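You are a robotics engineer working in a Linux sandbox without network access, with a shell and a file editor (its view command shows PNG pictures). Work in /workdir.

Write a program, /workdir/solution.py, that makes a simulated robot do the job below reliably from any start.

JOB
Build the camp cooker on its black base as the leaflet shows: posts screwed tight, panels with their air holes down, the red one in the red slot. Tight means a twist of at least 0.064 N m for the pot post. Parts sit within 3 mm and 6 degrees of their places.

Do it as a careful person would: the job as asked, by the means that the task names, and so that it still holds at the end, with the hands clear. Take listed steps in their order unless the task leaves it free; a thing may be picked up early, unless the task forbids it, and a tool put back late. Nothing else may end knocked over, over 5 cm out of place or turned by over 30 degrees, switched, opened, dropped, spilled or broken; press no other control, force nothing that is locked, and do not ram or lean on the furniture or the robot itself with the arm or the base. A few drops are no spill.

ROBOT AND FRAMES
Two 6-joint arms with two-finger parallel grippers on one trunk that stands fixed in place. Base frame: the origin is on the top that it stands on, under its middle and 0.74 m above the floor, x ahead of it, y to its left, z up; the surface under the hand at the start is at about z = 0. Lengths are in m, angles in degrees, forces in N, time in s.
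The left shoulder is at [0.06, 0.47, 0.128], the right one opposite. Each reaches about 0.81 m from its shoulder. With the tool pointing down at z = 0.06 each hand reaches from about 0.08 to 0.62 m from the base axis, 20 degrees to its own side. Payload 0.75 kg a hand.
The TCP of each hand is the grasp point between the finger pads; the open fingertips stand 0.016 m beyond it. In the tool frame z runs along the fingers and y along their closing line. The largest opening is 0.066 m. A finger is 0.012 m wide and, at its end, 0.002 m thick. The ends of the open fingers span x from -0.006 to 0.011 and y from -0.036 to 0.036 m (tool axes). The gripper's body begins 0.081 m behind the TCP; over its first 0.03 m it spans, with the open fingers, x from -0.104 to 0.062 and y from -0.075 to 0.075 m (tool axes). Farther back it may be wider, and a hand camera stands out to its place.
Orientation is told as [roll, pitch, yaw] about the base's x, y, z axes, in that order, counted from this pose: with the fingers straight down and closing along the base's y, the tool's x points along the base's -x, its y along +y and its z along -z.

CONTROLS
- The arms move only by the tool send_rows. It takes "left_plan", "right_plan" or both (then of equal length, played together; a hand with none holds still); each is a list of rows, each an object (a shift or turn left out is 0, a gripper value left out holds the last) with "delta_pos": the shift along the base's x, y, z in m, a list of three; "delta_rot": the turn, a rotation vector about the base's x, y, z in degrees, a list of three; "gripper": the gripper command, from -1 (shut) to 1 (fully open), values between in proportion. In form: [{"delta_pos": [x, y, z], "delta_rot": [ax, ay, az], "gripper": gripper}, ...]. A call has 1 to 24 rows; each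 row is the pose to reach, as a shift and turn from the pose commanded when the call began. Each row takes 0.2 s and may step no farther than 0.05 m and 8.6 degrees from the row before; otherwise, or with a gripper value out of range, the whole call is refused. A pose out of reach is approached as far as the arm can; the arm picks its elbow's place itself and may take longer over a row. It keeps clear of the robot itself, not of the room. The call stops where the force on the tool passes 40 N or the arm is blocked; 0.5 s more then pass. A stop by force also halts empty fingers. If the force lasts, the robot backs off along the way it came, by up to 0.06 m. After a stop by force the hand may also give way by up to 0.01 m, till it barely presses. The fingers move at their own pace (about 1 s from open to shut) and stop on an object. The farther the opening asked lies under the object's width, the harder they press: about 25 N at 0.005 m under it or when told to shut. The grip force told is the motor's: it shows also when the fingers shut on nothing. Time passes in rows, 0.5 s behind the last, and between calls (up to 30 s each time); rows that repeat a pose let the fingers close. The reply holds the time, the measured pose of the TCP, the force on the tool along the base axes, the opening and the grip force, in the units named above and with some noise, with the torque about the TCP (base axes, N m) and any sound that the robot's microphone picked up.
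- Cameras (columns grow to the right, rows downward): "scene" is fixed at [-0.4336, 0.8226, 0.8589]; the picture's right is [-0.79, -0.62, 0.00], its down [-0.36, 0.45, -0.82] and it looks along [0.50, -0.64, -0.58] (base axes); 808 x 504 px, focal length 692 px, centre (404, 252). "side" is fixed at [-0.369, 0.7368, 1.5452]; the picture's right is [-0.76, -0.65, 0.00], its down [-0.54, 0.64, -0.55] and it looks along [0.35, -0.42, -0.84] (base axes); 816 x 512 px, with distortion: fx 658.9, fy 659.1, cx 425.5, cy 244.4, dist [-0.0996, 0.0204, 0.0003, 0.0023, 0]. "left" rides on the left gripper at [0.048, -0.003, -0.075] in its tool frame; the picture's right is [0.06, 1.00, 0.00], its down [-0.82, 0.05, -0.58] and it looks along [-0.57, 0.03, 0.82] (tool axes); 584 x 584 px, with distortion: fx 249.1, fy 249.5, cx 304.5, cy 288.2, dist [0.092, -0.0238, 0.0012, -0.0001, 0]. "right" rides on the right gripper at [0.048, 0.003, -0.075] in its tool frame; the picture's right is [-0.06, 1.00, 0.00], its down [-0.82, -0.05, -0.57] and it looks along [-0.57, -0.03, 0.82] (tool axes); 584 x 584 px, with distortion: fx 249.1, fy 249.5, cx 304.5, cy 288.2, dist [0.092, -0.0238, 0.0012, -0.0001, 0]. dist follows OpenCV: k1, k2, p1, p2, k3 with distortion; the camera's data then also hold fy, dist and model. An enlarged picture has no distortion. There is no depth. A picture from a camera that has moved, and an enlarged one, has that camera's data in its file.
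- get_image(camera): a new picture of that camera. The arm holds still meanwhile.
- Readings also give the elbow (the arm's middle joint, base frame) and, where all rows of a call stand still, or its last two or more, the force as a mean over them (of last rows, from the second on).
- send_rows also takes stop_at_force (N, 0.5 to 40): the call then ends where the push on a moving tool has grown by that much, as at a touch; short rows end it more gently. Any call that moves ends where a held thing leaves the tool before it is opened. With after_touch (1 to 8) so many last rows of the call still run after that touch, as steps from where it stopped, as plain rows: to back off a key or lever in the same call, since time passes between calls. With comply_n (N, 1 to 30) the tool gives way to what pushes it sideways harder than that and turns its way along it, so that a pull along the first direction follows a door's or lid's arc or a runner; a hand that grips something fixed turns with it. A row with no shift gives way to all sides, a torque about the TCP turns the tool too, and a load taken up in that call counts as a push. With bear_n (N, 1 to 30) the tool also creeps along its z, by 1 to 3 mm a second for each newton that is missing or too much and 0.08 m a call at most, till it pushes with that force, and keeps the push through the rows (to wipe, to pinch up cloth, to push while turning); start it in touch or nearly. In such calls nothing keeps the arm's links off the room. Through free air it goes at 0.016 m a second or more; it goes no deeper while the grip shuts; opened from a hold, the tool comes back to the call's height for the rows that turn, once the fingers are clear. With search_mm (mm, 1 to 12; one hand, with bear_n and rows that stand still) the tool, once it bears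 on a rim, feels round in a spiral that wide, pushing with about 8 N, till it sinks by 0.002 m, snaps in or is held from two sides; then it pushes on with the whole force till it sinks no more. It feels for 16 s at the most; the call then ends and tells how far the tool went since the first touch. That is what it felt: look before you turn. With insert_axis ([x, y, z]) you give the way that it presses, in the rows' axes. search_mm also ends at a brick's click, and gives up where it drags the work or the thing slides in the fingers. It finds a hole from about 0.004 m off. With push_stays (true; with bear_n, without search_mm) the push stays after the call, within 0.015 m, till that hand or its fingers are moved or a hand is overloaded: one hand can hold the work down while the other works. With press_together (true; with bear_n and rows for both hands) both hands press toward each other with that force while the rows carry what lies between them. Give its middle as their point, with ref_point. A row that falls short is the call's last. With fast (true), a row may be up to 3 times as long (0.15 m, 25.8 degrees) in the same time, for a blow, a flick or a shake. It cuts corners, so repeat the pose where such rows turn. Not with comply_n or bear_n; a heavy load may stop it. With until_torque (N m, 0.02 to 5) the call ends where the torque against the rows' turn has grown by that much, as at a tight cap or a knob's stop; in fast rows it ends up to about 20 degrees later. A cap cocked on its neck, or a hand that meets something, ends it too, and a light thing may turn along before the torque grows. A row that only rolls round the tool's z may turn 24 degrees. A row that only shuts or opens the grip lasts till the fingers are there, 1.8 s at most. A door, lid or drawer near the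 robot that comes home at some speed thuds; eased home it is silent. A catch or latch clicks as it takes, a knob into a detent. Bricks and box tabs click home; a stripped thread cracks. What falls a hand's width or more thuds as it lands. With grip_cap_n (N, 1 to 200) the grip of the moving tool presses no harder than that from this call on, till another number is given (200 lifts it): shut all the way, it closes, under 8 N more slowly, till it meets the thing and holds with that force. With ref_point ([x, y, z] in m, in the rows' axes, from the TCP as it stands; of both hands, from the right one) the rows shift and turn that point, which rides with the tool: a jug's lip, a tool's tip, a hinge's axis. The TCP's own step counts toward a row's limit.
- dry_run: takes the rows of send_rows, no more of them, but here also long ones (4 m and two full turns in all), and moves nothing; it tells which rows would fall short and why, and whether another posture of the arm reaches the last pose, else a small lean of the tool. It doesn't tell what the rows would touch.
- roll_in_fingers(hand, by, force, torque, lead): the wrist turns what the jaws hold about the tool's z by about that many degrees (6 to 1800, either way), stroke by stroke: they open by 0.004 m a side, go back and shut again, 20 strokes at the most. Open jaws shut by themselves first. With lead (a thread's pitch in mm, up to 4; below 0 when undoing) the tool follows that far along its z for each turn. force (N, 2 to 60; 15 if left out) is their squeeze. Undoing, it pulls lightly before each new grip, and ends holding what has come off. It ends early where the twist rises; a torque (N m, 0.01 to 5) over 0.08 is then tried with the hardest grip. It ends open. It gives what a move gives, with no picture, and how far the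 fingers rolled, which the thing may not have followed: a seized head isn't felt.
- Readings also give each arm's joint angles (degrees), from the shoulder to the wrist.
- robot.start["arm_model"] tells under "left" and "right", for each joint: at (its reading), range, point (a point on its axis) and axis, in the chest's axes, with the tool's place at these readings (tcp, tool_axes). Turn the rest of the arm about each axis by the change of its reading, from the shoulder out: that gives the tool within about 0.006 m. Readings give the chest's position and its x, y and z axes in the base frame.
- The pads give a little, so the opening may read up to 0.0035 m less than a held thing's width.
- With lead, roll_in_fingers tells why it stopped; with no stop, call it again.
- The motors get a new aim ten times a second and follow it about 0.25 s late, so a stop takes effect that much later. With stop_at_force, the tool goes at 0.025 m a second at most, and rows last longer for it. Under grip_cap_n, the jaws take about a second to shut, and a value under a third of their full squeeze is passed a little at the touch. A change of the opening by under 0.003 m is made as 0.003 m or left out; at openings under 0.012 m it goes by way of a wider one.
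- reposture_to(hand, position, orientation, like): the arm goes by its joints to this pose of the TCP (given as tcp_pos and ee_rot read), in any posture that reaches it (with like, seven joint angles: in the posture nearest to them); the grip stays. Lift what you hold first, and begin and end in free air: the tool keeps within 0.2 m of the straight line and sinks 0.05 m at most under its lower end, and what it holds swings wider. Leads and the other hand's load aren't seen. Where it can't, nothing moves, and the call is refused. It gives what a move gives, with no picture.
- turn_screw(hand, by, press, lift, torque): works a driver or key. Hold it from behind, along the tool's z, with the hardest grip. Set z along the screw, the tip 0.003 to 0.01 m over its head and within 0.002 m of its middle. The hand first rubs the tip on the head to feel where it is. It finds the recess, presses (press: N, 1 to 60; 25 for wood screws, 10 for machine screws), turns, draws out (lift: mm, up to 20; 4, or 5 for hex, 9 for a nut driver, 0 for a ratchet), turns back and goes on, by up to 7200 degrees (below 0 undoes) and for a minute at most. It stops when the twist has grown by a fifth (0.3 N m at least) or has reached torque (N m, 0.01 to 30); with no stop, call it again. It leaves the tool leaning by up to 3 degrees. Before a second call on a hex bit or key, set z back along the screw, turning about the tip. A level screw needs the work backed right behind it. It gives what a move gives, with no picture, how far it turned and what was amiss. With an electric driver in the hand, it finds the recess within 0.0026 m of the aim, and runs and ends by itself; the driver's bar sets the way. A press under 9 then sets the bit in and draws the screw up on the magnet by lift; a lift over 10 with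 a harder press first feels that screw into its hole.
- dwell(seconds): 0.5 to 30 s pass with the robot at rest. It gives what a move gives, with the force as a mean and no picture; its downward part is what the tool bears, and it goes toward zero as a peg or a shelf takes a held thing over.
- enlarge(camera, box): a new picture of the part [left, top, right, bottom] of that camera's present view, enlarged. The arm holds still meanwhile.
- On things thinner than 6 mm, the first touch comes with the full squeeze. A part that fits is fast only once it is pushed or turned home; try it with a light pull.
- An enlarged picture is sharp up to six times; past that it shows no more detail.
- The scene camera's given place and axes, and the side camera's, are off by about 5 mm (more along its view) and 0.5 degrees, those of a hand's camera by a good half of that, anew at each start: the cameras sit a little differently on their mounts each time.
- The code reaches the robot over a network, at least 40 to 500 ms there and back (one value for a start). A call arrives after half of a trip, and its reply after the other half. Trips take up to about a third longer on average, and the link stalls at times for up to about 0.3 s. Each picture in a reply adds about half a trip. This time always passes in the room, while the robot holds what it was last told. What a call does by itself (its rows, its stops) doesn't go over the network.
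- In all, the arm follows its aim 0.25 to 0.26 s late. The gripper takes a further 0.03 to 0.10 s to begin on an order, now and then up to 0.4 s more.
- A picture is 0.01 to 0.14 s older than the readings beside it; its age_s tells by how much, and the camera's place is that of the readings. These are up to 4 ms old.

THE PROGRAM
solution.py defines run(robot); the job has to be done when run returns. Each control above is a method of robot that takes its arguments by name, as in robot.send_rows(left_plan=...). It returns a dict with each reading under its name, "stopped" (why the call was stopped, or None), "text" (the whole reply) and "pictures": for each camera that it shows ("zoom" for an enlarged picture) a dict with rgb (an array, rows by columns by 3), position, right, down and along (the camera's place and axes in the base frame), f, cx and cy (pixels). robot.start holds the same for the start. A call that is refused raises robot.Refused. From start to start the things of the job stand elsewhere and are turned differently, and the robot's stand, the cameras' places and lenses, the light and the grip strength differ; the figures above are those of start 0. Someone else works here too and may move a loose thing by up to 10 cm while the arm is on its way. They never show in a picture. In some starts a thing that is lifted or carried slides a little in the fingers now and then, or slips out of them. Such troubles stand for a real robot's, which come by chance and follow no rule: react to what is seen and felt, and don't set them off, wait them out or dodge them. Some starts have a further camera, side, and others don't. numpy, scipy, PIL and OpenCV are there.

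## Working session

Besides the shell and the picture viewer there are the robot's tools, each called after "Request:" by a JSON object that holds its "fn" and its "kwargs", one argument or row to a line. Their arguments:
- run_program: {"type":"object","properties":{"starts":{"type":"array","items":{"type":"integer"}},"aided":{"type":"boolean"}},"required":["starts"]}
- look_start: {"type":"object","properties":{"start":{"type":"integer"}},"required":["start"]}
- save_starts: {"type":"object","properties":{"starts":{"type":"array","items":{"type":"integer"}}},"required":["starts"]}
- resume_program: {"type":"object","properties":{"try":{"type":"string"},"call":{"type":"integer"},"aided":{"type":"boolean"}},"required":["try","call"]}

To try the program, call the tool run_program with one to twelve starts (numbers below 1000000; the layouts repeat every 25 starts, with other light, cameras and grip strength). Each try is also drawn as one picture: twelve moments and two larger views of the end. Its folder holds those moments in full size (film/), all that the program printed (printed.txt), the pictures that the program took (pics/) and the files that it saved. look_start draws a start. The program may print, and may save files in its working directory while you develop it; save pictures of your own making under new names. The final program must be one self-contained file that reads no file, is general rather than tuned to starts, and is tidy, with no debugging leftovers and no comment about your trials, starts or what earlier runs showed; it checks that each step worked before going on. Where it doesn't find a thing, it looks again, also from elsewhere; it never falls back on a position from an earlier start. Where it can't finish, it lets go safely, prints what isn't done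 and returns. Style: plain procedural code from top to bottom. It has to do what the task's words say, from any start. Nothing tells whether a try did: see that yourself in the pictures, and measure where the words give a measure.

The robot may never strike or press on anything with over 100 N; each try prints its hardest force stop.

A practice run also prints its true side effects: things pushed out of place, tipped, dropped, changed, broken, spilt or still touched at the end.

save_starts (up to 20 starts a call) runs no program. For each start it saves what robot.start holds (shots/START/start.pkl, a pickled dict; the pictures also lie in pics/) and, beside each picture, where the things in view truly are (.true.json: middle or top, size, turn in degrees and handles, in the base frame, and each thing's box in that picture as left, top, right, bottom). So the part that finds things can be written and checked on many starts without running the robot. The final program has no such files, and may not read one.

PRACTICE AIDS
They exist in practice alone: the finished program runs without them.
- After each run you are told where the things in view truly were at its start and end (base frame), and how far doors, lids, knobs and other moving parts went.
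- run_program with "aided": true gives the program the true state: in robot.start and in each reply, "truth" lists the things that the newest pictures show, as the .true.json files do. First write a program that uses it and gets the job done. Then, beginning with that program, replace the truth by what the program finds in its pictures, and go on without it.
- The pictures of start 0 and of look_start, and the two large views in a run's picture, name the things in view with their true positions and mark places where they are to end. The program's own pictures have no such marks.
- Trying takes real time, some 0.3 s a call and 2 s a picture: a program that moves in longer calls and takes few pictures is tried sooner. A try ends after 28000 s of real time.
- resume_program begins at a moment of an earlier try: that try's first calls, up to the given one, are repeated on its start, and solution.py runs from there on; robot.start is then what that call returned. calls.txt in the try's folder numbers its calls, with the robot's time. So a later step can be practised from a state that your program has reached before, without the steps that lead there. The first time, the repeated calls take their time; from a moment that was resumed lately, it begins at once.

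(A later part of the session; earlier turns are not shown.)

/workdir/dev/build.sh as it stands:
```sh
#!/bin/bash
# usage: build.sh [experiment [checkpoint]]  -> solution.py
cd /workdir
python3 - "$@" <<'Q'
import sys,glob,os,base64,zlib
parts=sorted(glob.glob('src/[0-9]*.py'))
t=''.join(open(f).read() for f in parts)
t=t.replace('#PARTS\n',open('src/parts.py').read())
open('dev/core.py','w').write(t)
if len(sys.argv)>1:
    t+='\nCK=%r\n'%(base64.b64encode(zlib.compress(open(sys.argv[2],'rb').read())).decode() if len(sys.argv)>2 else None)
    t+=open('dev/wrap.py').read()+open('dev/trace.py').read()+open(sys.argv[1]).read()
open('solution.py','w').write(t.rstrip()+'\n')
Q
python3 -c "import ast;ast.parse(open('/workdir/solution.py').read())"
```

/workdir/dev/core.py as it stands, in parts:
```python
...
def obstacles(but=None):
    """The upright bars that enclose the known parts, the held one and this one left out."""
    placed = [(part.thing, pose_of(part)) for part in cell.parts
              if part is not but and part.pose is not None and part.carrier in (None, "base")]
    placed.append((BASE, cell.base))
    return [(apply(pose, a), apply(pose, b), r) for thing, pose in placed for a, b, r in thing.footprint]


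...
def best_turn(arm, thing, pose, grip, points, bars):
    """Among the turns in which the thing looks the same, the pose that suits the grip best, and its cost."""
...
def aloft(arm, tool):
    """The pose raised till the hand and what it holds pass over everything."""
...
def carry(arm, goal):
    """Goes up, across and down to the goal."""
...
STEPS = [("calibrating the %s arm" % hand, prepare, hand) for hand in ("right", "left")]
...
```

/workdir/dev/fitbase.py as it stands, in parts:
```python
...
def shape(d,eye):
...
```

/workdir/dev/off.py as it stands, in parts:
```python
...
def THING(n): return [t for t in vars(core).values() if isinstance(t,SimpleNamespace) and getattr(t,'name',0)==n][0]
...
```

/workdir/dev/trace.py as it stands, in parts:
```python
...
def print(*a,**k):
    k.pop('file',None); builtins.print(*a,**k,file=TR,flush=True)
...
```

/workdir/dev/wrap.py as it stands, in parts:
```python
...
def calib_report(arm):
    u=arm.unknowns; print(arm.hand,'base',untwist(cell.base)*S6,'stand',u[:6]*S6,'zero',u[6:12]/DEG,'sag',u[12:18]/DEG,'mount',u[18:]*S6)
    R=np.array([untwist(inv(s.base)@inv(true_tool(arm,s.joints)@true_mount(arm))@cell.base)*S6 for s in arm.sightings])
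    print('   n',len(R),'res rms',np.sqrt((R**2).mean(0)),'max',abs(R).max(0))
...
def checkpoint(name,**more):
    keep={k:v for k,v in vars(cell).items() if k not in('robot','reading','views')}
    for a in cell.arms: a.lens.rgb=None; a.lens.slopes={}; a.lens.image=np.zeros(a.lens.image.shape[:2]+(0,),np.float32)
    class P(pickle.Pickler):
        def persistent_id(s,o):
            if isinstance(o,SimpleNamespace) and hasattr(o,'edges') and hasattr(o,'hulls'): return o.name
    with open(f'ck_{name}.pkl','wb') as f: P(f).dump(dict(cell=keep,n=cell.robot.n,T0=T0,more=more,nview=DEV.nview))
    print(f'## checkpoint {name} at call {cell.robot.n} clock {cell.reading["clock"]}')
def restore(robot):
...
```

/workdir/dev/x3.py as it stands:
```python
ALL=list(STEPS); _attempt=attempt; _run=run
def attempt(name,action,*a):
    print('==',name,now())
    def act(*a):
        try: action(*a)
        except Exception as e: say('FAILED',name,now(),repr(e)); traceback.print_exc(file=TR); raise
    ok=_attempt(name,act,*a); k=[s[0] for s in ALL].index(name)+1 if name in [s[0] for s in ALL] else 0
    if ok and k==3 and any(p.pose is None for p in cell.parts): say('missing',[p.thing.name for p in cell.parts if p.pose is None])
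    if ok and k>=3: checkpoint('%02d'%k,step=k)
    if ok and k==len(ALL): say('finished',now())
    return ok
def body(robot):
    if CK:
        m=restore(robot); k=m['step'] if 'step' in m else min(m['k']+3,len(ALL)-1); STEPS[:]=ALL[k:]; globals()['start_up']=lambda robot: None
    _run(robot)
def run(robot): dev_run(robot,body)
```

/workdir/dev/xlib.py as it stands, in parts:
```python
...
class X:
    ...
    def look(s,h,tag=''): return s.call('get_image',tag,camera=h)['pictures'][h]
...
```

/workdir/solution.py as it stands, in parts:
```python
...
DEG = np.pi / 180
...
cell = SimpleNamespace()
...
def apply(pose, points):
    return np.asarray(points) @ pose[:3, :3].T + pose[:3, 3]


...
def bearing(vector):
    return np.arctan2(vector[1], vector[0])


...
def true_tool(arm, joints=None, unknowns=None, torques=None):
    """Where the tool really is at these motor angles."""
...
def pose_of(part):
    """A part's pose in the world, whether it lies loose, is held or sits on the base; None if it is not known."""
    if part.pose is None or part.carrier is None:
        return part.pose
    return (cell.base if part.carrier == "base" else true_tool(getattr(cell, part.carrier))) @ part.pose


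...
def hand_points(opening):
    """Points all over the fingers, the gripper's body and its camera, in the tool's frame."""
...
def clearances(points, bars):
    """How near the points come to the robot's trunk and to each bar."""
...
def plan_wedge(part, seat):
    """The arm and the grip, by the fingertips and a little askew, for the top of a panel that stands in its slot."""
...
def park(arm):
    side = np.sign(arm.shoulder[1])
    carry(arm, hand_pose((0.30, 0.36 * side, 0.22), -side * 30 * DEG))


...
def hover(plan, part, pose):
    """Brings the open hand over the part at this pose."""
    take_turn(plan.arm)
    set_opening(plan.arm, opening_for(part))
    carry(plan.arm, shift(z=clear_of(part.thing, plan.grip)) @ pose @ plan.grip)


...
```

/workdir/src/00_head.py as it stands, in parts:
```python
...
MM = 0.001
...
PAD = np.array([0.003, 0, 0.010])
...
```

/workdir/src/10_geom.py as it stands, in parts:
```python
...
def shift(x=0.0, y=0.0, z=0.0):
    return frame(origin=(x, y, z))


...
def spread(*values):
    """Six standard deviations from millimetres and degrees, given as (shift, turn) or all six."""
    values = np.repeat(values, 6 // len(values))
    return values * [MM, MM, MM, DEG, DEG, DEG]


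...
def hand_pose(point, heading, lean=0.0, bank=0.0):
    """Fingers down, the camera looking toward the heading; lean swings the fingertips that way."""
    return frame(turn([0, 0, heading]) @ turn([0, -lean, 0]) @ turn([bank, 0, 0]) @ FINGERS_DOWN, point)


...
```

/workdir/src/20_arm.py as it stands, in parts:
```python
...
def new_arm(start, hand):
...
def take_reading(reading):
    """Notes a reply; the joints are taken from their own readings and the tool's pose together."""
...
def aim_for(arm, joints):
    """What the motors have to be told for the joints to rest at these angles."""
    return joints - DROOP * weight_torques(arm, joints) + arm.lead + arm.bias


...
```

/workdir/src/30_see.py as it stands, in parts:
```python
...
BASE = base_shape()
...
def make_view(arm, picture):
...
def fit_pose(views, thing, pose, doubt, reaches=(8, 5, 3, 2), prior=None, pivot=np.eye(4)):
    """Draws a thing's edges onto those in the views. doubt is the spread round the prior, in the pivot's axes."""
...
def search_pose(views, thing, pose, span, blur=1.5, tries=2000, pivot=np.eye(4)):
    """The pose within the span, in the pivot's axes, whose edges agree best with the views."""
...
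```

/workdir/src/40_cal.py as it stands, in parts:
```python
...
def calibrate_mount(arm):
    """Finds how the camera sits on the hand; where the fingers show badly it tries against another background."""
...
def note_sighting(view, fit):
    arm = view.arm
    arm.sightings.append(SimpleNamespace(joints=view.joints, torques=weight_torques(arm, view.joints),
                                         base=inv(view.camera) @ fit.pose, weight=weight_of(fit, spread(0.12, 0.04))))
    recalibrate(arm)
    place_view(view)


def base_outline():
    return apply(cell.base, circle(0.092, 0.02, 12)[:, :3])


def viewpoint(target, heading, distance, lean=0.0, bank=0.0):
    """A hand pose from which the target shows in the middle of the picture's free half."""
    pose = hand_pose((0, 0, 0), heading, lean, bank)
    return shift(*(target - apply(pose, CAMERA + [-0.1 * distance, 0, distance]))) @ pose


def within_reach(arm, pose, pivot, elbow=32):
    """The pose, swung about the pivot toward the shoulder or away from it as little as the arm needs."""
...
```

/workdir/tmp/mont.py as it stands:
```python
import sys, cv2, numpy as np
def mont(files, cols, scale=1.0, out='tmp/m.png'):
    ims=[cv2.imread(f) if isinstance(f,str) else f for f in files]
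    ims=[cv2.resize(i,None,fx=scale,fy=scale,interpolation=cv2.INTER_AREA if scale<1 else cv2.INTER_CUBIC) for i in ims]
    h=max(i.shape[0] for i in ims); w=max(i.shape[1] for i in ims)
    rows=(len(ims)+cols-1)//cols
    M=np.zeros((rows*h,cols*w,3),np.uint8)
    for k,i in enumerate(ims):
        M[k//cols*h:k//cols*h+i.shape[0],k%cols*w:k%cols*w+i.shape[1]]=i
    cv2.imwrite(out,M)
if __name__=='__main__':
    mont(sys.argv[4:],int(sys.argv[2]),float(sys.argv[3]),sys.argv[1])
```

View /workdir/tmp/m.png

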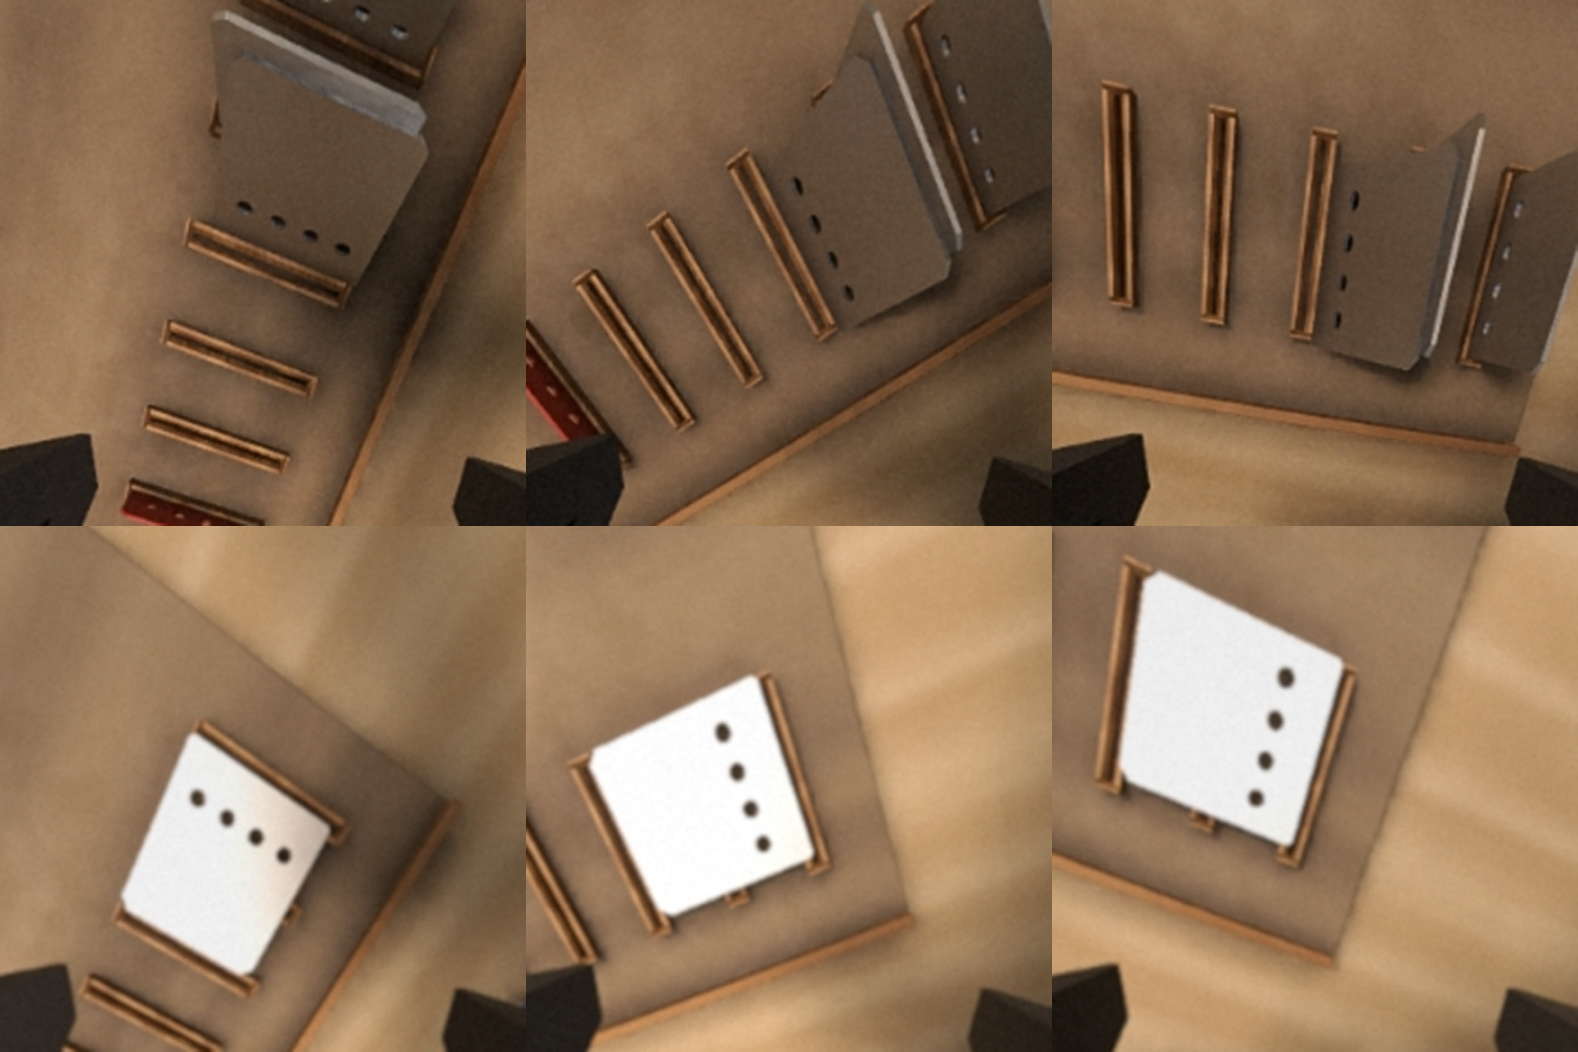

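```bash
cd /workdir && cat > dev/peek.py <<'Q'
import cv2
def run(robot):
    s=robot.start
    for h in ('left','right'): print(h,s.get(h+'_tcp_pos'),s.get(h+'_ee_rot'),s.get(h+'_gripper_width'),s.get(h+'_joint angles'),s.get(h+'_contact_force'))
    for c in ('scene','left','right'):
        r=robot.get_image(camera=c); cv2.imwrite('p_%s.png'%c,r['pictures'][c]['rgb'][:,:,::-1])
        if c=='scene': print([(t['name'],t['centre'],t['tilt']) for t in r['truth'] if 'brew' in t['name']])
    s=robot.dwell(seconds=0.5)
    for h in ('left','right'): print(h,s.get(h+'_tcp_pos'),s.get(h+'_ee_rot'),s.get(h+'_gripper_width'),s.get(h+'_joint angles'),s.get(h+'_contact_force'))
Q
cp dev/peek.py solution.py
```

```text
(no output)
```

Request:
{"fn": "resume_program", "kwargs": {
  "try": "051_start341",
  "call": 814,
  "aided": true
}}

```text
start 341: the program ran to its end; ended at 1435 s after 4 calls; force stops 0; side effects: none; picture: runs/052_start341/film.png
truly, at the start (base frame, m): priming pan middle [0.175, -0.153, 0.015], turned 180.0 degrees; red can stove middle [0.418, -0.257, 0.032], turned 172.0 degrees; copper filler cover middle [0.34, -0.22, 0.018], turned -90.0 degrees; pot ring middle [0.214, -0.339, 0.02], turned 161.0 degrees; blue brew pot middle [0.41, -0.359, 0.044], turned -90.0 degrees; blue brew lid middle [0.157, 0.265, 0.02], turned 105.0 degrees; low windscreen panel middle [0.4, 0.1, 0.032], turned 0.0 degrees; tall windscreen panel middle [0.4, 0.148, 0.052], turned 0.0 degrees; tall windscreen panel middle [0.4, 0.193, 0.052], turned 0.0 degrees; tall windscreen panel middle [0.4, 0.238, 0.052], turned 0.0 degrees; tall windscreen panel middle [0.4, 0.283, 0.052], turned 0.0 degrees; tall windscreen panel middle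 [0.4, 0.328, 0.052], turned 0.0 degrees; pot post middle [0.265, 0.095, 0.051], turned -90.0 degrees; pot post middle [0.265, 0.15, 0.051], turned -90.0 degrees; pot post middle [0.265, 0.205, 0.051], turned -90.0 degrees; cooker base middle [0.335, -0.055, 0.02], turned -90.0 degrees
truly, at the end (base frame, m): priming pan middle [0.334, -0.056, 0.027], turned -116.0 degrees; red can stove middle [0.335, -0.056, 0.044], turned 55.0 degrees; copper filler cover middle [0.335, -0.054, 0.07], turned -105.0 degrees; pot ring middle [0.334, -0.056, 0.1], turned 151.0 degrees; blue brew pot middle [0.346, -0.07, 0.132], turned -90.0 degrees; blue brew lid middle [0.339, -0.056, 0.175], turned -151.0 degrees; low windscreen panel middle [0.256, -0.056, 0.042], turned 91.0 degrees; tall windscreen panel middle [0.373, -0.123, 0.062], turned -149.0 degrees; tall windscreen panel middle [0.296, -0.124, 0.062], turned -29.0 degrees; tall windscreen panel middle [0.412, -0.056, 0.062], turned -89.0 degrees; tall windscreen panel middle [0.372, 0.012, 0.062], turned -29.0 degrees; tall windscreen panel middle [0.294, 0.011, 0.062], turned -149.0 degrees; pot post middle [0.311, -0.097, 0.061], turned -124.0 degrees; pot post middle [0.381, -0.056, 0.061], turned -76.0 degrees; pot post middle [0.311, -0.015, 0.061], turned -118.0 degrees; cooker base middle [0.334, -0.056, 0.02], turned -90.0 degrees
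left [0.252, -0.0603, 0.1035] [18.0, -20.1, -85.3] 0.0181 [75.1, 29.0, 0.0, 76.4, -17.9, 53.1, 1.0] [-0.3, 0.9, 1.6]
right [0.2955, -0.3668, 0.2205] [-0.6, 1.0, 30.5] 0.0221 [24.3, -18.6, 0.0, 110.7, -0.7, 88.8, -6.2] [1.5, 0.7, 0.9]
[('blue brew pot', [0.346, -0.07, 0.132], 9), ('blue brew lid', [0.339, -0.056, 0.175], 9)]
left [0.2525, -0.0603, 0.1029] [18.0, -20.1, -85.3] 0.0181 [75.0, 29.0, 0.0, 76.4, -17.9, 53.1, 1.0] [0.1, -0.4, 1.2]
right [0.2954, -0.3668, 0.2204] [-0.6, 1.0, 30.5] 0.0221 [24.2, -18.6, 0.0, 110.8, -0.7, 88.8, -6.2] [1.5, 1.2, 0.3]
```

```bash
cd /workdir && cmp dev/peek.py solution.py && sed -n 756,816p runs/051_start341/calls.txt | tr '\n' ';'
```

```text
756 1321.2 s send_rows;757 1324.0 s send_rows;758 1325.5 s send_rows;759 1330.1 s send_rows;760 1330.2 s enlarge;761 1330.5 s enlarge;762 1332.6 s send_rows;763 1335.5 s send_rows;764 1335.6 s enlarge;765 1335.8 s enlarge;766 1341.3 s send_rows;767 1342.7 s send_rows;768 1348.0 s send_rows;769 1348.1 s enlarge;770 1348.4 s enlarge;771 1351.0 s send_rows;772 1356.6 s send_rows;773 1360.4 s send_rows;774 1360.5 s enlarge;775 1360.8 s enlarge;776 1363.4 s send_rows;777 1364.5 s send_rows;778 1364.6 s enlarge;779 1367.0 s send_rows;780 1368.0 s send_rows;781 1369.0 s send_rows;782 1370.6 s send_rows;783 1372.0 s send_rows;784 1372.2 s enlarge;785 1372.5 s enlarge;786 1373.7 s send_rows;787 1374.7 s send_rows;788 1376.3 s send_rows;789 1377.9 s send_rows;790 1378.0 s enlarge;791 1378.3 s enlarge;792 1380.6 s send_rows;793 1380.7 s enlarge;794 1381.0 s enlarge;795 1387.7 s send_rows;796 1390.1 s send_rows;797 1391.5 s send_rows;798 1397.0 s send_rows;799 1397.1 s enlarge;800 1397.4 s enlarge;801 1399.7 s send_rows;802 1405.2 s send_rows;803 1409.4 s send_rows;804 1409.5 s enlarge;805 1409.8 s enlarge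;806 1412.0 s send_rows;807 1417.5 s send_rows;808 1419.3 s send_rows;809 1419.4 s enlarge;810 1419.7 s enlarge;811 1425.2 s send_rows;812 1426.6 s send_rows;813 1432.1 s send_rows;814 1433.1 s send_rows;815 1433.2 s enlarge;816 1433.5 s enlarge;
```

Request:
{"fn": "resume_program", "kwargs": {
  "try": "051_start341",
  "call": 813,
  "aided": true
}}

```text
start 341: the program ran to its end; ended at 1434 s after 4 calls; force stops 0; side effects: none; picture: runs/053_start341/film.png
truly, at the start (base frame, m): priming pan middle [0.175, -0.153, 0.015], turned 180.0 degrees; red can stove middle [0.418, -0.257, 0.032], turned 172.0 degrees; copper filler cover middle [0.34, -0.22, 0.018], turned -90.0 degrees; pot ring middle [0.214, -0.339, 0.02], turned 161.0 degrees; blue brew pot middle [0.41, -0.359, 0.044], turned -90.0 degrees; blue brew lid middle [0.157, 0.265, 0.02], turned 105.0 degrees; low windscreen panel middle [0.4, 0.1, 0.032], turned 0.0 degrees; tall windscreen panel middle [0.4, 0.148, 0.052], turned 0.0 degrees; tall windscreen panel middle [0.4, 0.193, 0.052], turned 0.0 degrees; tall windscreen panel middle [0.4, 0.238, 0.052], turned 0.0 degrees; tall windscreen panel middle [0.4, 0.283, 0.052], turned 0.0 degrees; tall windscreen panel middle [0.4, 0.328, 0.052], turned 0.0 degrees; pot post middle [0.265, 0.095, 0.051], turned -90.0 degrees; pot post middle [0.265, 0.15, 0.051], turned -90.0 degrees; pot post middle [0.265, 0.205, 0.051], turned -90.0 degrees; cooker base middle [0.335, -0.055, 0.02], turned -90.0 degrees
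truly, at the end (base frame, m): priming pan middle [0.334, -0.056, 0.027], turned -116.0 degrees; red can stove middle [0.335, -0.056, 0.044], turned 55.0 degrees; copper filler cover middle [0.335, -0.054, 0.07], turned -105.0 degrees; pot ring middle [0.334, -0.056, 0.1], turned 151.0 degrees; blue brew pot middle [0.346, -0.07, 0.132], turned -90.0 degrees; blue brew lid middle [0.339, -0.056, 0.175], turned -151.0 degrees; low windscreen panel middle [0.256, -0.056, 0.042], turned 91.0 degrees; tall windscreen panel middle [0.373, -0.123, 0.062], turned -149.0 degrees; tall windscreen panel middle [0.296, -0.124, 0.062], turned -29.0 degrees; tall windscreen panel middle [0.412, -0.056, 0.062], turned -89.0 degrees; tall windscreen panel middle [0.372, 0.012, 0.062], turned -29.0 degrees; tall windscreen panel middle [0.294, 0.011, 0.062], turned -149.0 degrees; pot post middle [0.311, -0.097, 0.061], turned -124.0 degrees; pot post middle [0.381, -0.056, 0.061], turned -76.0 degrees; pot post middle [0.311, -0.015, 0.061], turned -118.0 degrees; cooker base middle [0.334, -0.056, 0.02], turned -90.0 degrees
left [0.2518, -0.0587, 0.1334] [17.9, -20.0, -85.0] 0.0181 [75.1, 27.4, 0.0, 73.2, -17.0, 57.9, -0.5] [-0.2, 1.0, 1.5]
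right [0.2956, -0.3667, 0.2205] [-0.6, 1.0, 30.5] 0.0221 [24.3, -18.6, 0.0, 110.7, -0.7, 88.8, -6.2] [1.6, 0.7, 0.9]
[('blue brew pot', [0.346, -0.07, 0.132], 9), ('blue brew lid', [0.339, -0.056, 0.175], 9)]
left [0.2521, -0.0587, 0.1319] [17.9, -20.0, -85.1] 0.0181 [75.1, 27.4, 0.0, 73.4, -17.0, 57.7, -0.4] [0.2, -0.4, 1.2]
right [0.2955, -0.3668, 0.2204] [-0.6, 1.0, 30.5] 0.0221 [24.3, -18.6, 0.0, 110.8, -0.7, 88.8, -6.2] [1.6, 1.3, 0.4]
```

```bash
cd /workdir && cat tmp/lastchk.py; ls runs/*_start{141,216,316}/ck_23.pkl; cmp dev/peek.py solution.py
```

```text
import sys,re,glob
for r in sys.argv[1:]:
  for f in sorted(glob.glob(f'/workdir/runs/{r}_start*/trace.txt')):
    t=open(f,errors='ignore').read(); out=[]
    for head in ('== checking the stove','== the last check'):
        if head not in t: continue
        s=t[t.index(head):]; s=s[:s.find('\n== ')]
        for m in re.finditer(r'off_seat beside (\S+)[^\n]*\n seated (\w+)[^\n]*\n   TRUTH (pot|lid|stove|cover) \[(\S+) (\S+)',s):
            x,y=float(m.group(4)),float(m.group(5))+(14.5 if m.group(3)=='pot' else 0)
            out.append('%s %s%s/%.1f'%(m.group(3),m.group(1),'' if m.group(2)=='True' else 'F',(x*x+y*y)**.5))
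    print(f.split('/')[-2][-3:],' | '.join(out))
runs/037_start216/ck_23.pkl
runs/042_start316/ck_23.pklls: cannot access 'runs/*_start141/ck_23.pkl': No such file or directory
```

Request:
{"fn": "resume_program", "kwargs": {
  "try": "051_start341",
  "call": 812,
  "aided": true
}}

```text
start 341: the program ran to its end; ended at 1428 s after 4 calls; force stops 0; side effects: none; picture: runs/054_start341/film.png
truly, at the start (base frame, m): priming pan middle [0.175, -0.153, 0.015], turned 180.0 degrees; red can stove middle [0.418, -0.257, 0.032], turned 172.0 degrees; copper filler cover middle [0.34, -0.22, 0.018], turned -90.0 degrees; pot ring middle [0.214, -0.339, 0.02], turned 161.0 degrees; blue brew pot middle [0.41, -0.359, 0.044], turned -90.0 degrees; blue brew lid middle [0.157, 0.265, 0.02], turned 105.0 degrees; low windscreen panel middle [0.4, 0.1, 0.032], turned 0.0 degrees; tall windscreen panel middle [0.4, 0.148, 0.052], turned 0.0 degrees; tall windscreen panel middle [0.4, 0.193, 0.052], turned 0.0 degrees; tall windscreen panel middle [0.4, 0.238, 0.052], turned 0.0 degrees; tall windscreen panel middle [0.4, 0.283, 0.052], turned 0.0 degrees; tall windscreen panel middle [0.4, 0.328, 0.052], turned 0.0 degrees; pot post middle [0.265, 0.095, 0.051], turned -90.0 degrees; pot post middle [0.265, 0.15, 0.051], turned -90.0 degrees; pot post middle [0.265, 0.205, 0.051], turned -90.0 degrees; cooker base middle [0.335, -0.055, 0.02], turned -90.0 degrees
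truly, at the end (base frame, m): priming pan middle [0.334, -0.056, 0.027], turned -116.0 degrees; red can stove middle [0.335, -0.056, 0.044], turned 55.0 degrees; copper filler cover middle [0.335, -0.054, 0.07], turned -105.0 degrees; pot ring middle [0.334, -0.056, 0.1], turned 151.0 degrees; blue brew pot middle [0.346, -0.07, 0.132], turned -90.0 degrees; blue brew lid middle [0.339, -0.056, 0.175], turned -151.0 degrees; low windscreen panel middle [0.256, -0.056, 0.042], turned 91.0 degrees; tall windscreen panel middle [0.373, -0.123, 0.062], turned -149.0 degrees; tall windscreen panel middle [0.296, -0.124, 0.062], turned -29.0 degrees; tall windscreen panel middle [0.412, -0.056, 0.062], turned -89.0 degrees; tall windscreen panel middle [0.372, 0.012, 0.062], turned -29.0 degrees; tall windscreen panel middle [0.294, 0.011, 0.062], turned -149.0 degrees; pot post middle [0.311, -0.097, 0.061], turned -124.0 degrees; pot post middle [0.381, -0.056, 0.061], turned -76.0 degrees; pot post middle [0.311, -0.015, 0.061], turned -118.0 degrees; cooker base middle [0.334, -0.056, 0.02], turned -90.0 degrees
left [0.298, 0.3585, 0.2235] [1.9, -1.1, -30.9] 0.0181 [26.5, -18.9, 0.0, 110.4, -1.8, 87.3, -4.3] [0.4, 1.1, 0.8]
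right [0.296, -0.3663, 0.2209] [-0.6, 0.9, 30.5] 0.0221 [24.3, -18.6, 0.0, 110.6, -0.7, 88.9, -6.2] [2.2, 1.0, 0.2]
[('blue brew pot', [0.346, -0.07, 0.132], 9), ('blue brew lid', [0.339, -0.056, 0.175], 9)]
left [0.298, 0.3585, 0.2235] [1.9, -1.1, -30.9] 0.0181 [26.5, -18.9, 0.0, 110.4, -1.8, 87.3, -4.3] [0.9, 0.6, 0.2]
right [0.2958, -0.3664, 0.2208] [-0.6, 0.9, 30.5] 0.0221 [24.3, -18.6, 0.0, 110.6, -0.7, 88.8, -6.2] [1.9, 1.4, 0.6]
```

```bash
cd /workdir && cp keep/clean_050.py solution.py && cat > dev/sim.py <<'Q'
from off import *
import io
def load(path):
    class U(pickle.Unpickler):
        def persistent_load(s,n): return THING(n)
    d=U(open('/workdir/runs/'+path,'rb')).load(); vars(cell).update(d['cell']); cell.snags=[]
    cell.pegs=getattr(cell,'pegs',[]); return d
PATH=[]
def fake_send(arm,path,learn=1.0,**k):
    PATH.extend((arm,q) for q in path); arm.joints=path[-1].copy(); return True
core.send_path=fake_send
def fake_open(arm,w,**k): arm.opening=w
core.set_opening=fake_open
def room(bars):
    out=[]
    for arm,q in PATH:
        T=true_tool(arm,q); P=apply(T,hand_points(arm.opening)); c=clearances(P,bars)[1:]
        out.append((round(c.min()*1e3,1),int(c.argmin()),(T[:3,3]*1e3).round().tolist()))
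    k=min(range(len(out)),key=lambda i:out[i][0]); n=len(out); PATH.clear(); return out[k],f'{k}/{n}'
Q
cat > tmp/lc2.py <<'Q'
import sys; sys.path.insert(0,'/workdir/dev')
from sim import *
load('042_start316/ck_23.pkl')
bars=[(apply(pose_of(p),a),apply(pose_of(p),b),r) for p in cell.parts if p.thing.name in('pot','lid') for a,b,r in p.thing.footprint]
P=[p for p in cell.parts if p.thing.turns==2]; ang=lambda p: round(bearing(p.seat[:3,3])/DEG)
plans=[plan_wedge(p,p.seat) for p in P]
for a in cell.arms: park(a)
PATH.clear()
for p,pl in zip(P,plans):
    T=cell.base@pl.seat@pl.grip
    hover(pl,p,cell.base@pl.seat); a=room(bars); q0=pl.arm.joints.copy()
    print(ang(p),pl.arm.hand,'cost %.1f'%pl.cost,'axis',T[:3,2],'in',a,'grip room',clearances(apply(T,hand_points(.022)),bars)[1:]*1e3)
    for p2,pl2 in zip(P,plans):
        if pl2.arm is pl.arm and p2 is not p:
            hover(pl2,p2,cell.base@pl2.seat); print('     ->',ang(p2),room(bars)); pl.arm.joints=q0.copy()
    park(pl.arm); print('     park',room(bars))
Q
time python3 tmp/lc2.py
```

```text
-60 right cost 12.5 axis [-0.3   0.12 -0.95] in ((np.float64(12.0), 2, [384.0, -118.0, 141.0]), '16/17') grip room [14.24 13.25 11.35 23.02]
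     -> -120 ((np.float64(12.9), 2, [384.0, -118.0, 149.0]), '0/30')
     -> 0 ((np.float64(12.9), 2, [384.0, -118.0, 149.0]), '0/28')
     -> 120 ((np.float64(12.9), 2, [384.0, -118.0, 149.0]), '0/23')
     park ((np.float64(12.9), 2, [384.0, -118.0, 149.0]), '0/17')
-120 right cost 9.6 axis [ 0.51 -0.07 -0.86] in ((np.float64(14.8), 2, [280.0, -110.0, 142.0]), '20/21') grip room [16.15 43.14 14.07 31.14]
     -> -60 ((np.float64(12.0), 2, [384.0, -118.0, 141.0]), '29/30')
     -> 0 ((np.float64(13.0), 2, [419.0, -73.0, 142.0]), '41/42')
     -> 120 ((np.float64(13.0), 2, [279.0, 5.0, 142.0]), '23/24')
     park ((np.float64(15.7), 2, [280.0, -110.0, 150.0]), '0/21')
0 right cost 11.0 axis [-0.19  0.48 -0.86] in ((np.float64(13.0), 2, [419.0, -73.0, 142.0]), '23/24') grip room [14.33 35.35 11.57 31.14]
     -> -60 ((np.float64(12.0), 2, [384.0, -118.0, 141.0]), '27/28')
     -> -120 ((np.float64(13.9), 2, [419.0, -73.0, 150.0]), '0/42')
     -> 120 ((np.float64(13.0), 2, [279.0, 5.0, 142.0]), '28/29')
     park ((np.float64(13.9), 2, [419.0, -73.0, 150.0]), '0/24')
60 left cost 10.5 axis [-0.11 -0.25 -0.96] in ((np.float64(13.1), 2, [381.0, 18.0, 142.0]), '21/22') grip room [13.17 64.31 11.76 24.99]
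     -> 180 ((np.float64(15.0), 2, [381.0, 18.0, 150.0]), '0/28')
     park ((np.float64(15.0), 2, [381.0, 18.0, 150.0]), '0/22')
120 right cost 10.1 axis [ 0.48  0.18 -0.86] in ((np.float64(13.0), 2, [279.0, 5.0, 142.0]), '21/22') grip room [11.4  50.43 10.18 31.14]
     -> -60 ((np.float64(12.0), 2, [384.0, -118.0, 141.0]), '22/23')
     -> -120 ((np.float64(14.4), 2, [279.0, 5.0, 150.0]), '0/24')
     -> 0 ((np.float64(13.0), 2, [419.0, -73.0, 142.0]), '28/29')
     park ((np.float64(14.4), 2, [279.0, 5.0, 150.0]), '0/22')
180 left cost 22.9 axis [ 0.31 -0.3  -0.9 ] in ((np.float64(15.7), 2, [258.0, -52.0, 110.0]), '24/26') grip room [10.46 36.57  6.09 23.52]
     -> 60 ((np.float64(13.1), 2, [381.0, 18.0, 142.0]), '27/28')
     park ((np.float64(13.8), 2, [258.0, -52.0, 110.0]), '0/26')
real	0m11.109s
user	0m10.907s
sys	0m0.111s
```

```bash
cd /workdir && cat > tmp/lc3.py <<'Q'
import sys; sys.path.insert(0,'/workdir/dev')
from sim import *
for ck in ('042_start316/ck_23.pkl','037_start216/ck_23.pkl'):
  for dy in (0,-0.008):
    load(ck); cell.arms=[cell.left]; cell.left.unknowns[1]+=dy
    bars=[(apply(pose_of(p),a),apply(pose_of(p),b),r) for p in cell.parts if p.thing.name in('pot','lid') for a,b,r in p.thing.footprint]
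    ang=lambda p: round(bearing(p.seat[:3,3])/DEG); P=[p for p in cell.parts if p.thing.turns==2 and ang(p) in (60,120)]
    plans=[plan_wedge(p,p.seat) for p in P]
    park(cell.left); PATH.clear()
    for p,pl in zip(P,plans):
        T=cell.base@pl.seat@pl.grip
        hover(pl,p,cell.base@pl.seat); a=room(bars); q0=pl.arm.joints.copy()
        print(ang(p),pl.arm.hand,'cost %.1f'%pl.cost,'axis',T[:3,2],'x',T[:3,0],'in',a,'grip room',clearances(apply(T,hand_points(.022)),bars)[1:]*1e3,q0/DEG)
        for p2,pl2 in zip(P,plans):
            if p2 is not p:
                hover(pl2,p2,cell.base@pl2.seat); print('     ->',ang(p2),room(bars)); pl.arm.joints=q0.copy()
        park(pl.arm); print('     park',room(bars))
Q
python3 tmp/lc3.py; grep -h "plan_wedge" runs/04[1-4]_start*/trace.txt | awk '{print $4,$12,$13}' | sort | uniq -c | sort -rn | head -20
```

```text
60 left cost 10.5 axis [-0.11 -0.25 -0.96] x [-0.92  0.4   0.  ] in ((np.float64(13.1), 2, [381.0, 18.0, 142.0]), '21/22') grip room [13.17 64.31 11.76 24.99] [50.98 37.39 52.11 12.42 82.85 25.75]
     -> 120 ((np.float64(13.0), 2, [279.0, 5.0, 142.0]), '27/28')
     park ((np.float64(13.9), 2, [381.0, 18.0, 150.0]), '0/22')
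120 left cost 10.6 axis [ 0.48  0.18 -0.86] x [-0.7  -0.51 -0.5 ] in ((np.float64(13.0), 2, [279.0, 5.0, 142.0]), '23/24') grip room [11.4  50.43 10.18 31.14] [ 77.55  34.85  60.45 -32.56  88.61 112.44]
     -> 60 ((np.float64(13.1), 2, [381.0, 18.0, 142.0]), '27/28')
     park ((np.float64(14.4), 2, [279.0, 5.0, 150.0]), '0/24')
60 left cost 10.5 axis [-0.11 -0.25 -0.96] x [-0.92  0.4   0.  ] in ((np.float64(13.1), 2, [381.0, 18.0, 142.0]), '21/22') grip room [13.17 64.31 11.76 24.99] [50.42 35.69 55.1  12.53 81.75 24.88]
     -> 120 ((np.float64(13.0), 2, [279.0, 5.0, 142.0]), '27/28')
     park ((np.float64(13.9), 2, [381.0, 18.0, 150.0]), '0/22')
120 left cost 10.6 axis [ 0.48  0.18 -0.86] x [-0.7  -0.51 -0.5 ] in ((np.float64(13.0), 2, [279.0, 5.0, 142.0]), '23/24') grip room [11.4  50.43 10.18 31.14] [ 77.35  32.98  63.68 -32.59  87.34 112.96]
     -> 60 ((np.float64(13.1), 2, [381.0, 18.0, 142.0]), '27/28')
     park ((np.float64(14.4), 2, [279.0, 5.0, 150.0]), '0/24')
60 left cost 10.9 axis [-0.1  -0.26 -0.96] x [-0.93  0.37  0.  ] in ((np.float64(13.3), 2, [370.0, 22.0, 141.0]), '20/21') grip room [15.   65.84 12.27 25.05] [51.32 36.83 53.14 12.33 82.1  26.7 ]
     -> 120 ((np.float64(12.1), 2, [269.0, 7.0, 142.0]), '27/28')
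     park ((np.float64(14.3), 2, [370.0, 22.0, 149.0]), '0/21')
120 left cost 10.6 axis [ 0.48  0.2  -0.86] x [-0.68 -0.54 -0.5 ] in ((np.float64(12.1), 2, [269.0, 7.0, 142.0]), '23/24') grip room [12.21 52.36  9.23 31.2 ] [ 77.9   35.55  59.32 -32.4   89.5  113.12]
     -> 60 ((np.float64(13.3), 2, [370.0, 22.0, 141.0]), '27/28')
     park ((np.float64(13.5), 2, [269.0, 7.0, 149.0]), '0/24')
60 left cost 10.9 axis [-0.1  -0.26 -0.96] x [-0.93  0.37  0.  ] in ((np.float64(13.3), 2, [370.0, 22.0, 141.0]), '20/21') grip room [15.   65.84 12.27 25.05] [50.75 35.18 56.03 12.44 81.05 25.84]
     -> 120 ((np.float64(12.1), 2, [269.0, 7.0, 142.0]), '27/28')
     park ((np.float64(14.3), 2, [370.0, 22.0, 149.0]), '0/21')
120 left cost 10.6 axis [ 0.48  0.2  -0.86] x [-0.68 -0.54 -0.5 ] in ((np.float64(12.1), 2, [269.0, 7.0, 142.0]), '23/24') grip room [12.21 52.36  9.23 31.2 ] [ 77.68  33.65  62.61 -32.42  88.2  113.65]
     -> 60 ((np.float64(13.3), 2, [370.0, 22.0, 141.0]), '27/28')
     park ((np.float64(13.5), 2, [269.0, 7.0, 149.0]), '0/24')
     87 right [0.0 0.0]
     71 left [0.0 0.0]
     45 right [28.5 11.0]
     44 right [9.9 1.0]
     30 right [-7.9 -17.0]
     29 left [1.7 -15.9]
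     26 right [-11.2 14.9]
     23 left [9.9 1.0]
     22 left [17.3 18.0]
     18 right [29.8 3.0]
     15 right [30.5 -5.0]
     12 right [19.9 2.0]
      8 left [-1.7 15.9]
      5 left [28.5 11.0]
      2 right [1.7 -15.9]
```

```bash
cd /workdir && cat > tmp/lc4.py <<'Q'
import sys; sys.path.insert(0,'/workdir/dev')
from sim import *
load('042_start316/ck_23.pkl'); arm=cell.left; cell.arms=[arm]
bars=[(apply(pose_of(p),a),apply(pose_of(p),b),r) for p in cell.parts if p.thing.name in('pot','lid') for a,b,r in p.thing.footprint]
ang=lambda p: round(bearing(p.seat[:3,3])/DEG); P={ang(p):p for p in cell.parts if p.thing.turns==2}
for first,second in ((60,120),(120,60),(60,0)):
    pl=plan_wedge(P[first],P[first].seat); park(arm); hover(pl,P[first],cell.base@pl.seat); q0=arm.joints.copy(); PATH.clear()
    part=P[second]; seat=part.seat; B, points, plans = obstacles(but=part), hand_points(part.thing.clear), []
    for lean, bank, x in itertools.product(range(-30, 31, 10), range(-16, 17, 8), (0, -20)):
        grip = hand_pose((x * MM, 0, part.thing.top - 0.002), 6 * DEG, lean * DEG, bank * DEG) @ shift(*-PAD)
        pose, cost = best_turn(arm, part.thing, cell.base @ seat, grip, points, B)
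        cost += 0.06 * abs(lean) + 0.05 * abs(bank) + 0.1 * abs(x)
        plans.append(SimpleNamespace(arm=arm, grip=grip, start=pose, seat=inv(cell.base) @ pose, cost=cost,k=(lean,bank,x)))
    for pl in sorted(plans,key=lambda p:p.cost)[:7]:
        if pl.cost==np.inf: break
        arm.joints=q0.copy(); hover(pl,part,cell.base@pl.seat); a=room(bars); park(arm); T=cell.base@pl.seat@pl.grip
        print(second,pl.k,'%.1f'%pl.cost,a,room(bars),clearances(apply(T,hand_points(.022)),bars)[1:]*1e3)
Q
python3 tmp/lc4.py | sed 's/np.float64//g'
```

```text
120 (30, -8, -20) 10.6 (((13.0), 2, [279.0, 5.0, 142.0]), '27/28') (((14.4), 2, [279.0, 5.0, 150.0]), '0/24') [11.4  50.43 10.18 31.14]
120 (0, 16, 0) 10.7 (((13.9), 2, [381.0, 18.0, 150.0]), '0/40') (((14.5), 2, [295.0, 16.0, 150.0]), '0/33') [14.39 60.88 13.28 24.99]
120 (30, 8, -20) 10.8 (((13.9), 2, [381.0, 18.0, 150.0]), '0/39') (((15.6), 2, [318.0, 28.0, 150.0]), '0/33') [14.19 68.63 13.04 31.14]
120 (0, -16, -20) 10.9 (((13.9), 2, [381.0, 18.0, 150.0]), '0/25') (((16.6), 2, [283.0, 9.0, 150.0]), '0/22') [16.39 64.15 15.28 26.42]
120 (0, -16, 0) 10.9 (((13.9), 2, [381.0, 18.0, 150.0]), '0/25') (((14.5), 2, [300.0, 20.0, 150.0]), '0/22') [14.28 61.15 13.19 24.99]
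120 (0, -8, -20) 11.2 (((9.7), 2, [284.0, 8.0, 142.0]), '24/25') (((11.2), 2, [284.0, 8.0, 150.0]), '0/22') [ 8.14 49.91  7.04 17.39]
120 (10, 16, 0) 11.3 (((13.9), 2, [381.0, 18.0, 150.0]), '0/39') (((15.3), 2, [297.0, 17.0, 150.0]), '0/32') [14.27 63.3  13.16 28.23]
60 (0, -16, 0) 10.5 (((13.1), 2, [381.0, 18.0, 142.0]), '27/28') (((13.9), 2, [381.0, 18.0, 150.0]), '0/22') [13.17 64.31 11.76 24.99]
60 (0, -16, -20) 11.0 (((14.4), 2, [279.0, 5.0, 150.0]), '0/28') (((15.2), 2, [364.0, 27.0, 150.0]), '0/21') [15.23 66.   13.88 25.14]
60 (10, -16, 0) 11.1 (((12.7), 2, [380.0, 18.0, 142.0]), '26/27') (((13.3), 2, [380.0, 18.0, 150.0]), '0/21') [13.12 63.9  11.75 23.67]
60 (0, 16, 0) 11.2 (((13.1), 2, [376.0, 20.0, 142.0]), '65/66') (((13.9), 2, [376.0, 20.0, 150.0]), '0/46') [13.22 64.82 11.88 24.99]
60 (20, -16, 0) 11.4 (((12.9), 2, [378.0, 19.0, 142.0]), '26/27') (((13.3), 2, [378.0, 19.0, 150.0]), '0/21') [13.17 66.77 11.81 28.09]
60 (10, -16, -20) 11.6 (((14.4), 2, [279.0, 5.0, 150.0]), '0/27') (((16.0), 2, [362.0, 28.0, 150.0]), '0/21') [15.28 66.22 13.88 28.23]
60 (-10, 16, 0) 11.7 (((12.6), 2, [374.0, 21.0, 141.0]), '65/66') (((13.5), 2, [374.0, 21.0, 149.0]), '0/47') [13.16 64.02 11.76 24.17]
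0 (30, -8, -20) 12.3 (((10.4), 2, [418.0, -28.0, 142.0]), '26/27') (((11.8), 2, [418.0, -28.0, 150.0]), '0/24') [ 9.64 61.64  7.67 31.14]
0 (30, -16, -20) 17.8 (((13.9), 2, [381.0, 18.0, 150.0]), '0/27') (((16.7), 2, [419.0, -28.0, 150.0]), '0/24') [17.76 68.22 15.75 37.71]
0 (-30, 8, 0) 22.0 (((6.3), 2, [417.0, -43.0, 139.0]), '37/38') (((7.7), 2, [417.0, -43.0, 147.0]), '0/36') [ 4.82 57.78  2.58 16.78]
0 (30, -8, 0) 22.9 (((6.4), 2, [418.0, -48.0, 142.0]), '26/27') (((7.2), 2, [418.0, -48.0, 150.0]), '0/24') [ 4.93 57.98  2.59 17.99]
0 (-30, 16, 0) 23.3 (((12.0), 2, [419.0, -43.0, 139.0]), '37/38') (((12.6), 2, [419.0, -43.0, 147.0]), '0/36') [13.15 66.36 10.93 29.43]
0 (30, 0, -20) 28.0 (((5.0), 2, [416.0, -29.0, 143.0]), '25/26') (((7.2), 2, [416.0, -29.0, 150.0]), '0/24') [ 1.62 53.37 -0.34 22.86]
0 (-30, 8, -20) 35.6 (((2.9), 2, [418.0, -63.0, 139.0]), '37/38') (((3.4), 2, [418.0, -63.0, 147.0]), '0/36') [ 2.77 46.64  0.55 16.14]
```

Request:
{"fn": "save_starts", "kwargs": {
  "starts": [341,338,345]
}}

```text
shots/341: start.pkl, pics/000_scene.true.json, pics/000_right.true.json, pics/000_left.true.json, pics/000_side.true.json
shots/338: start.pkl, pics/000_scene.true.json, pics/000_right.true.json, pics/000_left.true.json, pics/000_side.true.json
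shots/345: start.pkl, pics/000_scene.true.json, pics/000_right.true.json, pics/000_left.true.json, pics/000_side.true.json
```

```bash
cd /workdir && cat tmp/sub.py; cat > tmp/mkck.py <<'Q'
import sys; sys.path.insert(0,'/workdir/dev')
from sim import *
d=load(sys.argv[1]); st=pickle.load(open(f'/workdir/shots/{sys.argv[2]}/start.pkl','rb'))
cell.left,cell.right=cell.arms=[new_arm(st,h) for h in ('left','right')]; take_reading(st)
for a in cell.arms:
    a.lens=make_view(a,st['pictures'][a.hand]); a.lens.image=np.zeros(a.lens.image.shape[:2]+(0,),np.float32)
cell.anchored=False
class P(pickle.Pickler):
    def persistent_id(s,o):
        if isinstance(o,SimpleNamespace) and hasattr(o,'edges') and hasattr(o,'hulls'): return o.name
d['cell']={k:v for k,v in vars(cell).items() if k not in('robot','reading','views')}; d['n']=int(sys.argv[3])
with open('/workdir/tmp/ck.pkl','wb') as f: P(f).dump(d)
print(d['more'])
Q
cat dev/x3.py > dev/x8.py; cat >> dev/x8.py <<'Q'
def calib(arm):
    if cell.anchored: arm.doubt[:6] = spread(15, 15, 4, 0.8, 0.8, 1.5)
    calibrate_mount(arm); side=np.sign(arm.shoulder[1])
    for heading,distance,lean,bank in ((0,0.32,0,0),(0,0.31,10,0),(60,0.31,0,10),(120,0.32,0,15),(30,0.36,35,0),(-30,0.36,35,0),(-60,0.31,5,-10),(-120,0.32,0,-15)):
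        centre=apply(cell.base,[0,0,0.02]); toward=bearing(centre-arm.shoulder)+side*heading*DEG
        carry(arm,aloft(arm,within_reach(arm,viewpoint(centre,toward,distance,lean*DEG,side*bank*DEG),centre)))
        k=len(arm.sightings); view=look(arm,base_outline(),margin=25) if k else look(arm)
        B=guess=cell.base
        for span in ([spread(12,12,8,3,3,3)] if k else [spread(35,35,15,5,5,8),spread(10,10,10,5,5,5)]):
            cell.base=guess=search_pose([view],BASE,guess,span,2 if k else 1.5,6000 if k else 30000)
        fit=fit_pose([view],BASE,guess,spread(10,4),reaches=(5,3,2,2) if k else (3,2,2)); cell.base=B
        if fit.share>0.55: note_sighting(view,fit)
    cell.anchored=True; calib_report(arm); park(arm)
def body(robot):
    restore(robot)
    for arm in cell.arms: arm.lead=arm.lead*0; arm.bias=arm.bias*0; arm.aim=aim_for(arm,arm.joints)
    for arm in (cell.right,cell.left): calib(arm)
    checkpoint('23',step=23)
    STEPS[:]=ALL[23:]; globals()['start_up']=lambda robot: None
    def stop(part,last=None): raise SystemError('look_for')
    globals()['look_for']=stop
    _run(robot)
Q
ls shots/341 2>/dev/null
```

```text
def sub(f,a,b):
    f='/workdir/'+f; t=open(f).read(); assert t.count(a)==1,(f,a,t.count(a)); open(f,'w').write(t.replace(a,b))
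def between(f,a,b,new):
    f='/workdir/'+f; t=open(f).read(); i=t.index(a); j=t.index(b,i) if b else len(t); open(f,'w').write(t[:i]+new+t[j:])
pics
start.pkl
```

```bash
cd /workdir && sed -i 's/^cell.anchored=False/cell.anchored=False\nfor p in cell.parts: p.plan=None/' tmp/mkck.py && python3 tmp/mkck.py 042_start316/ck_23.pkl 341 812 && dev/build.sh dev/x8.py tmp/ck.pkl && ls -la solution.py
```

```text
{'step': 23}
-rw-r--r-- 1 agent agent 107091 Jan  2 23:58 solution.py
```

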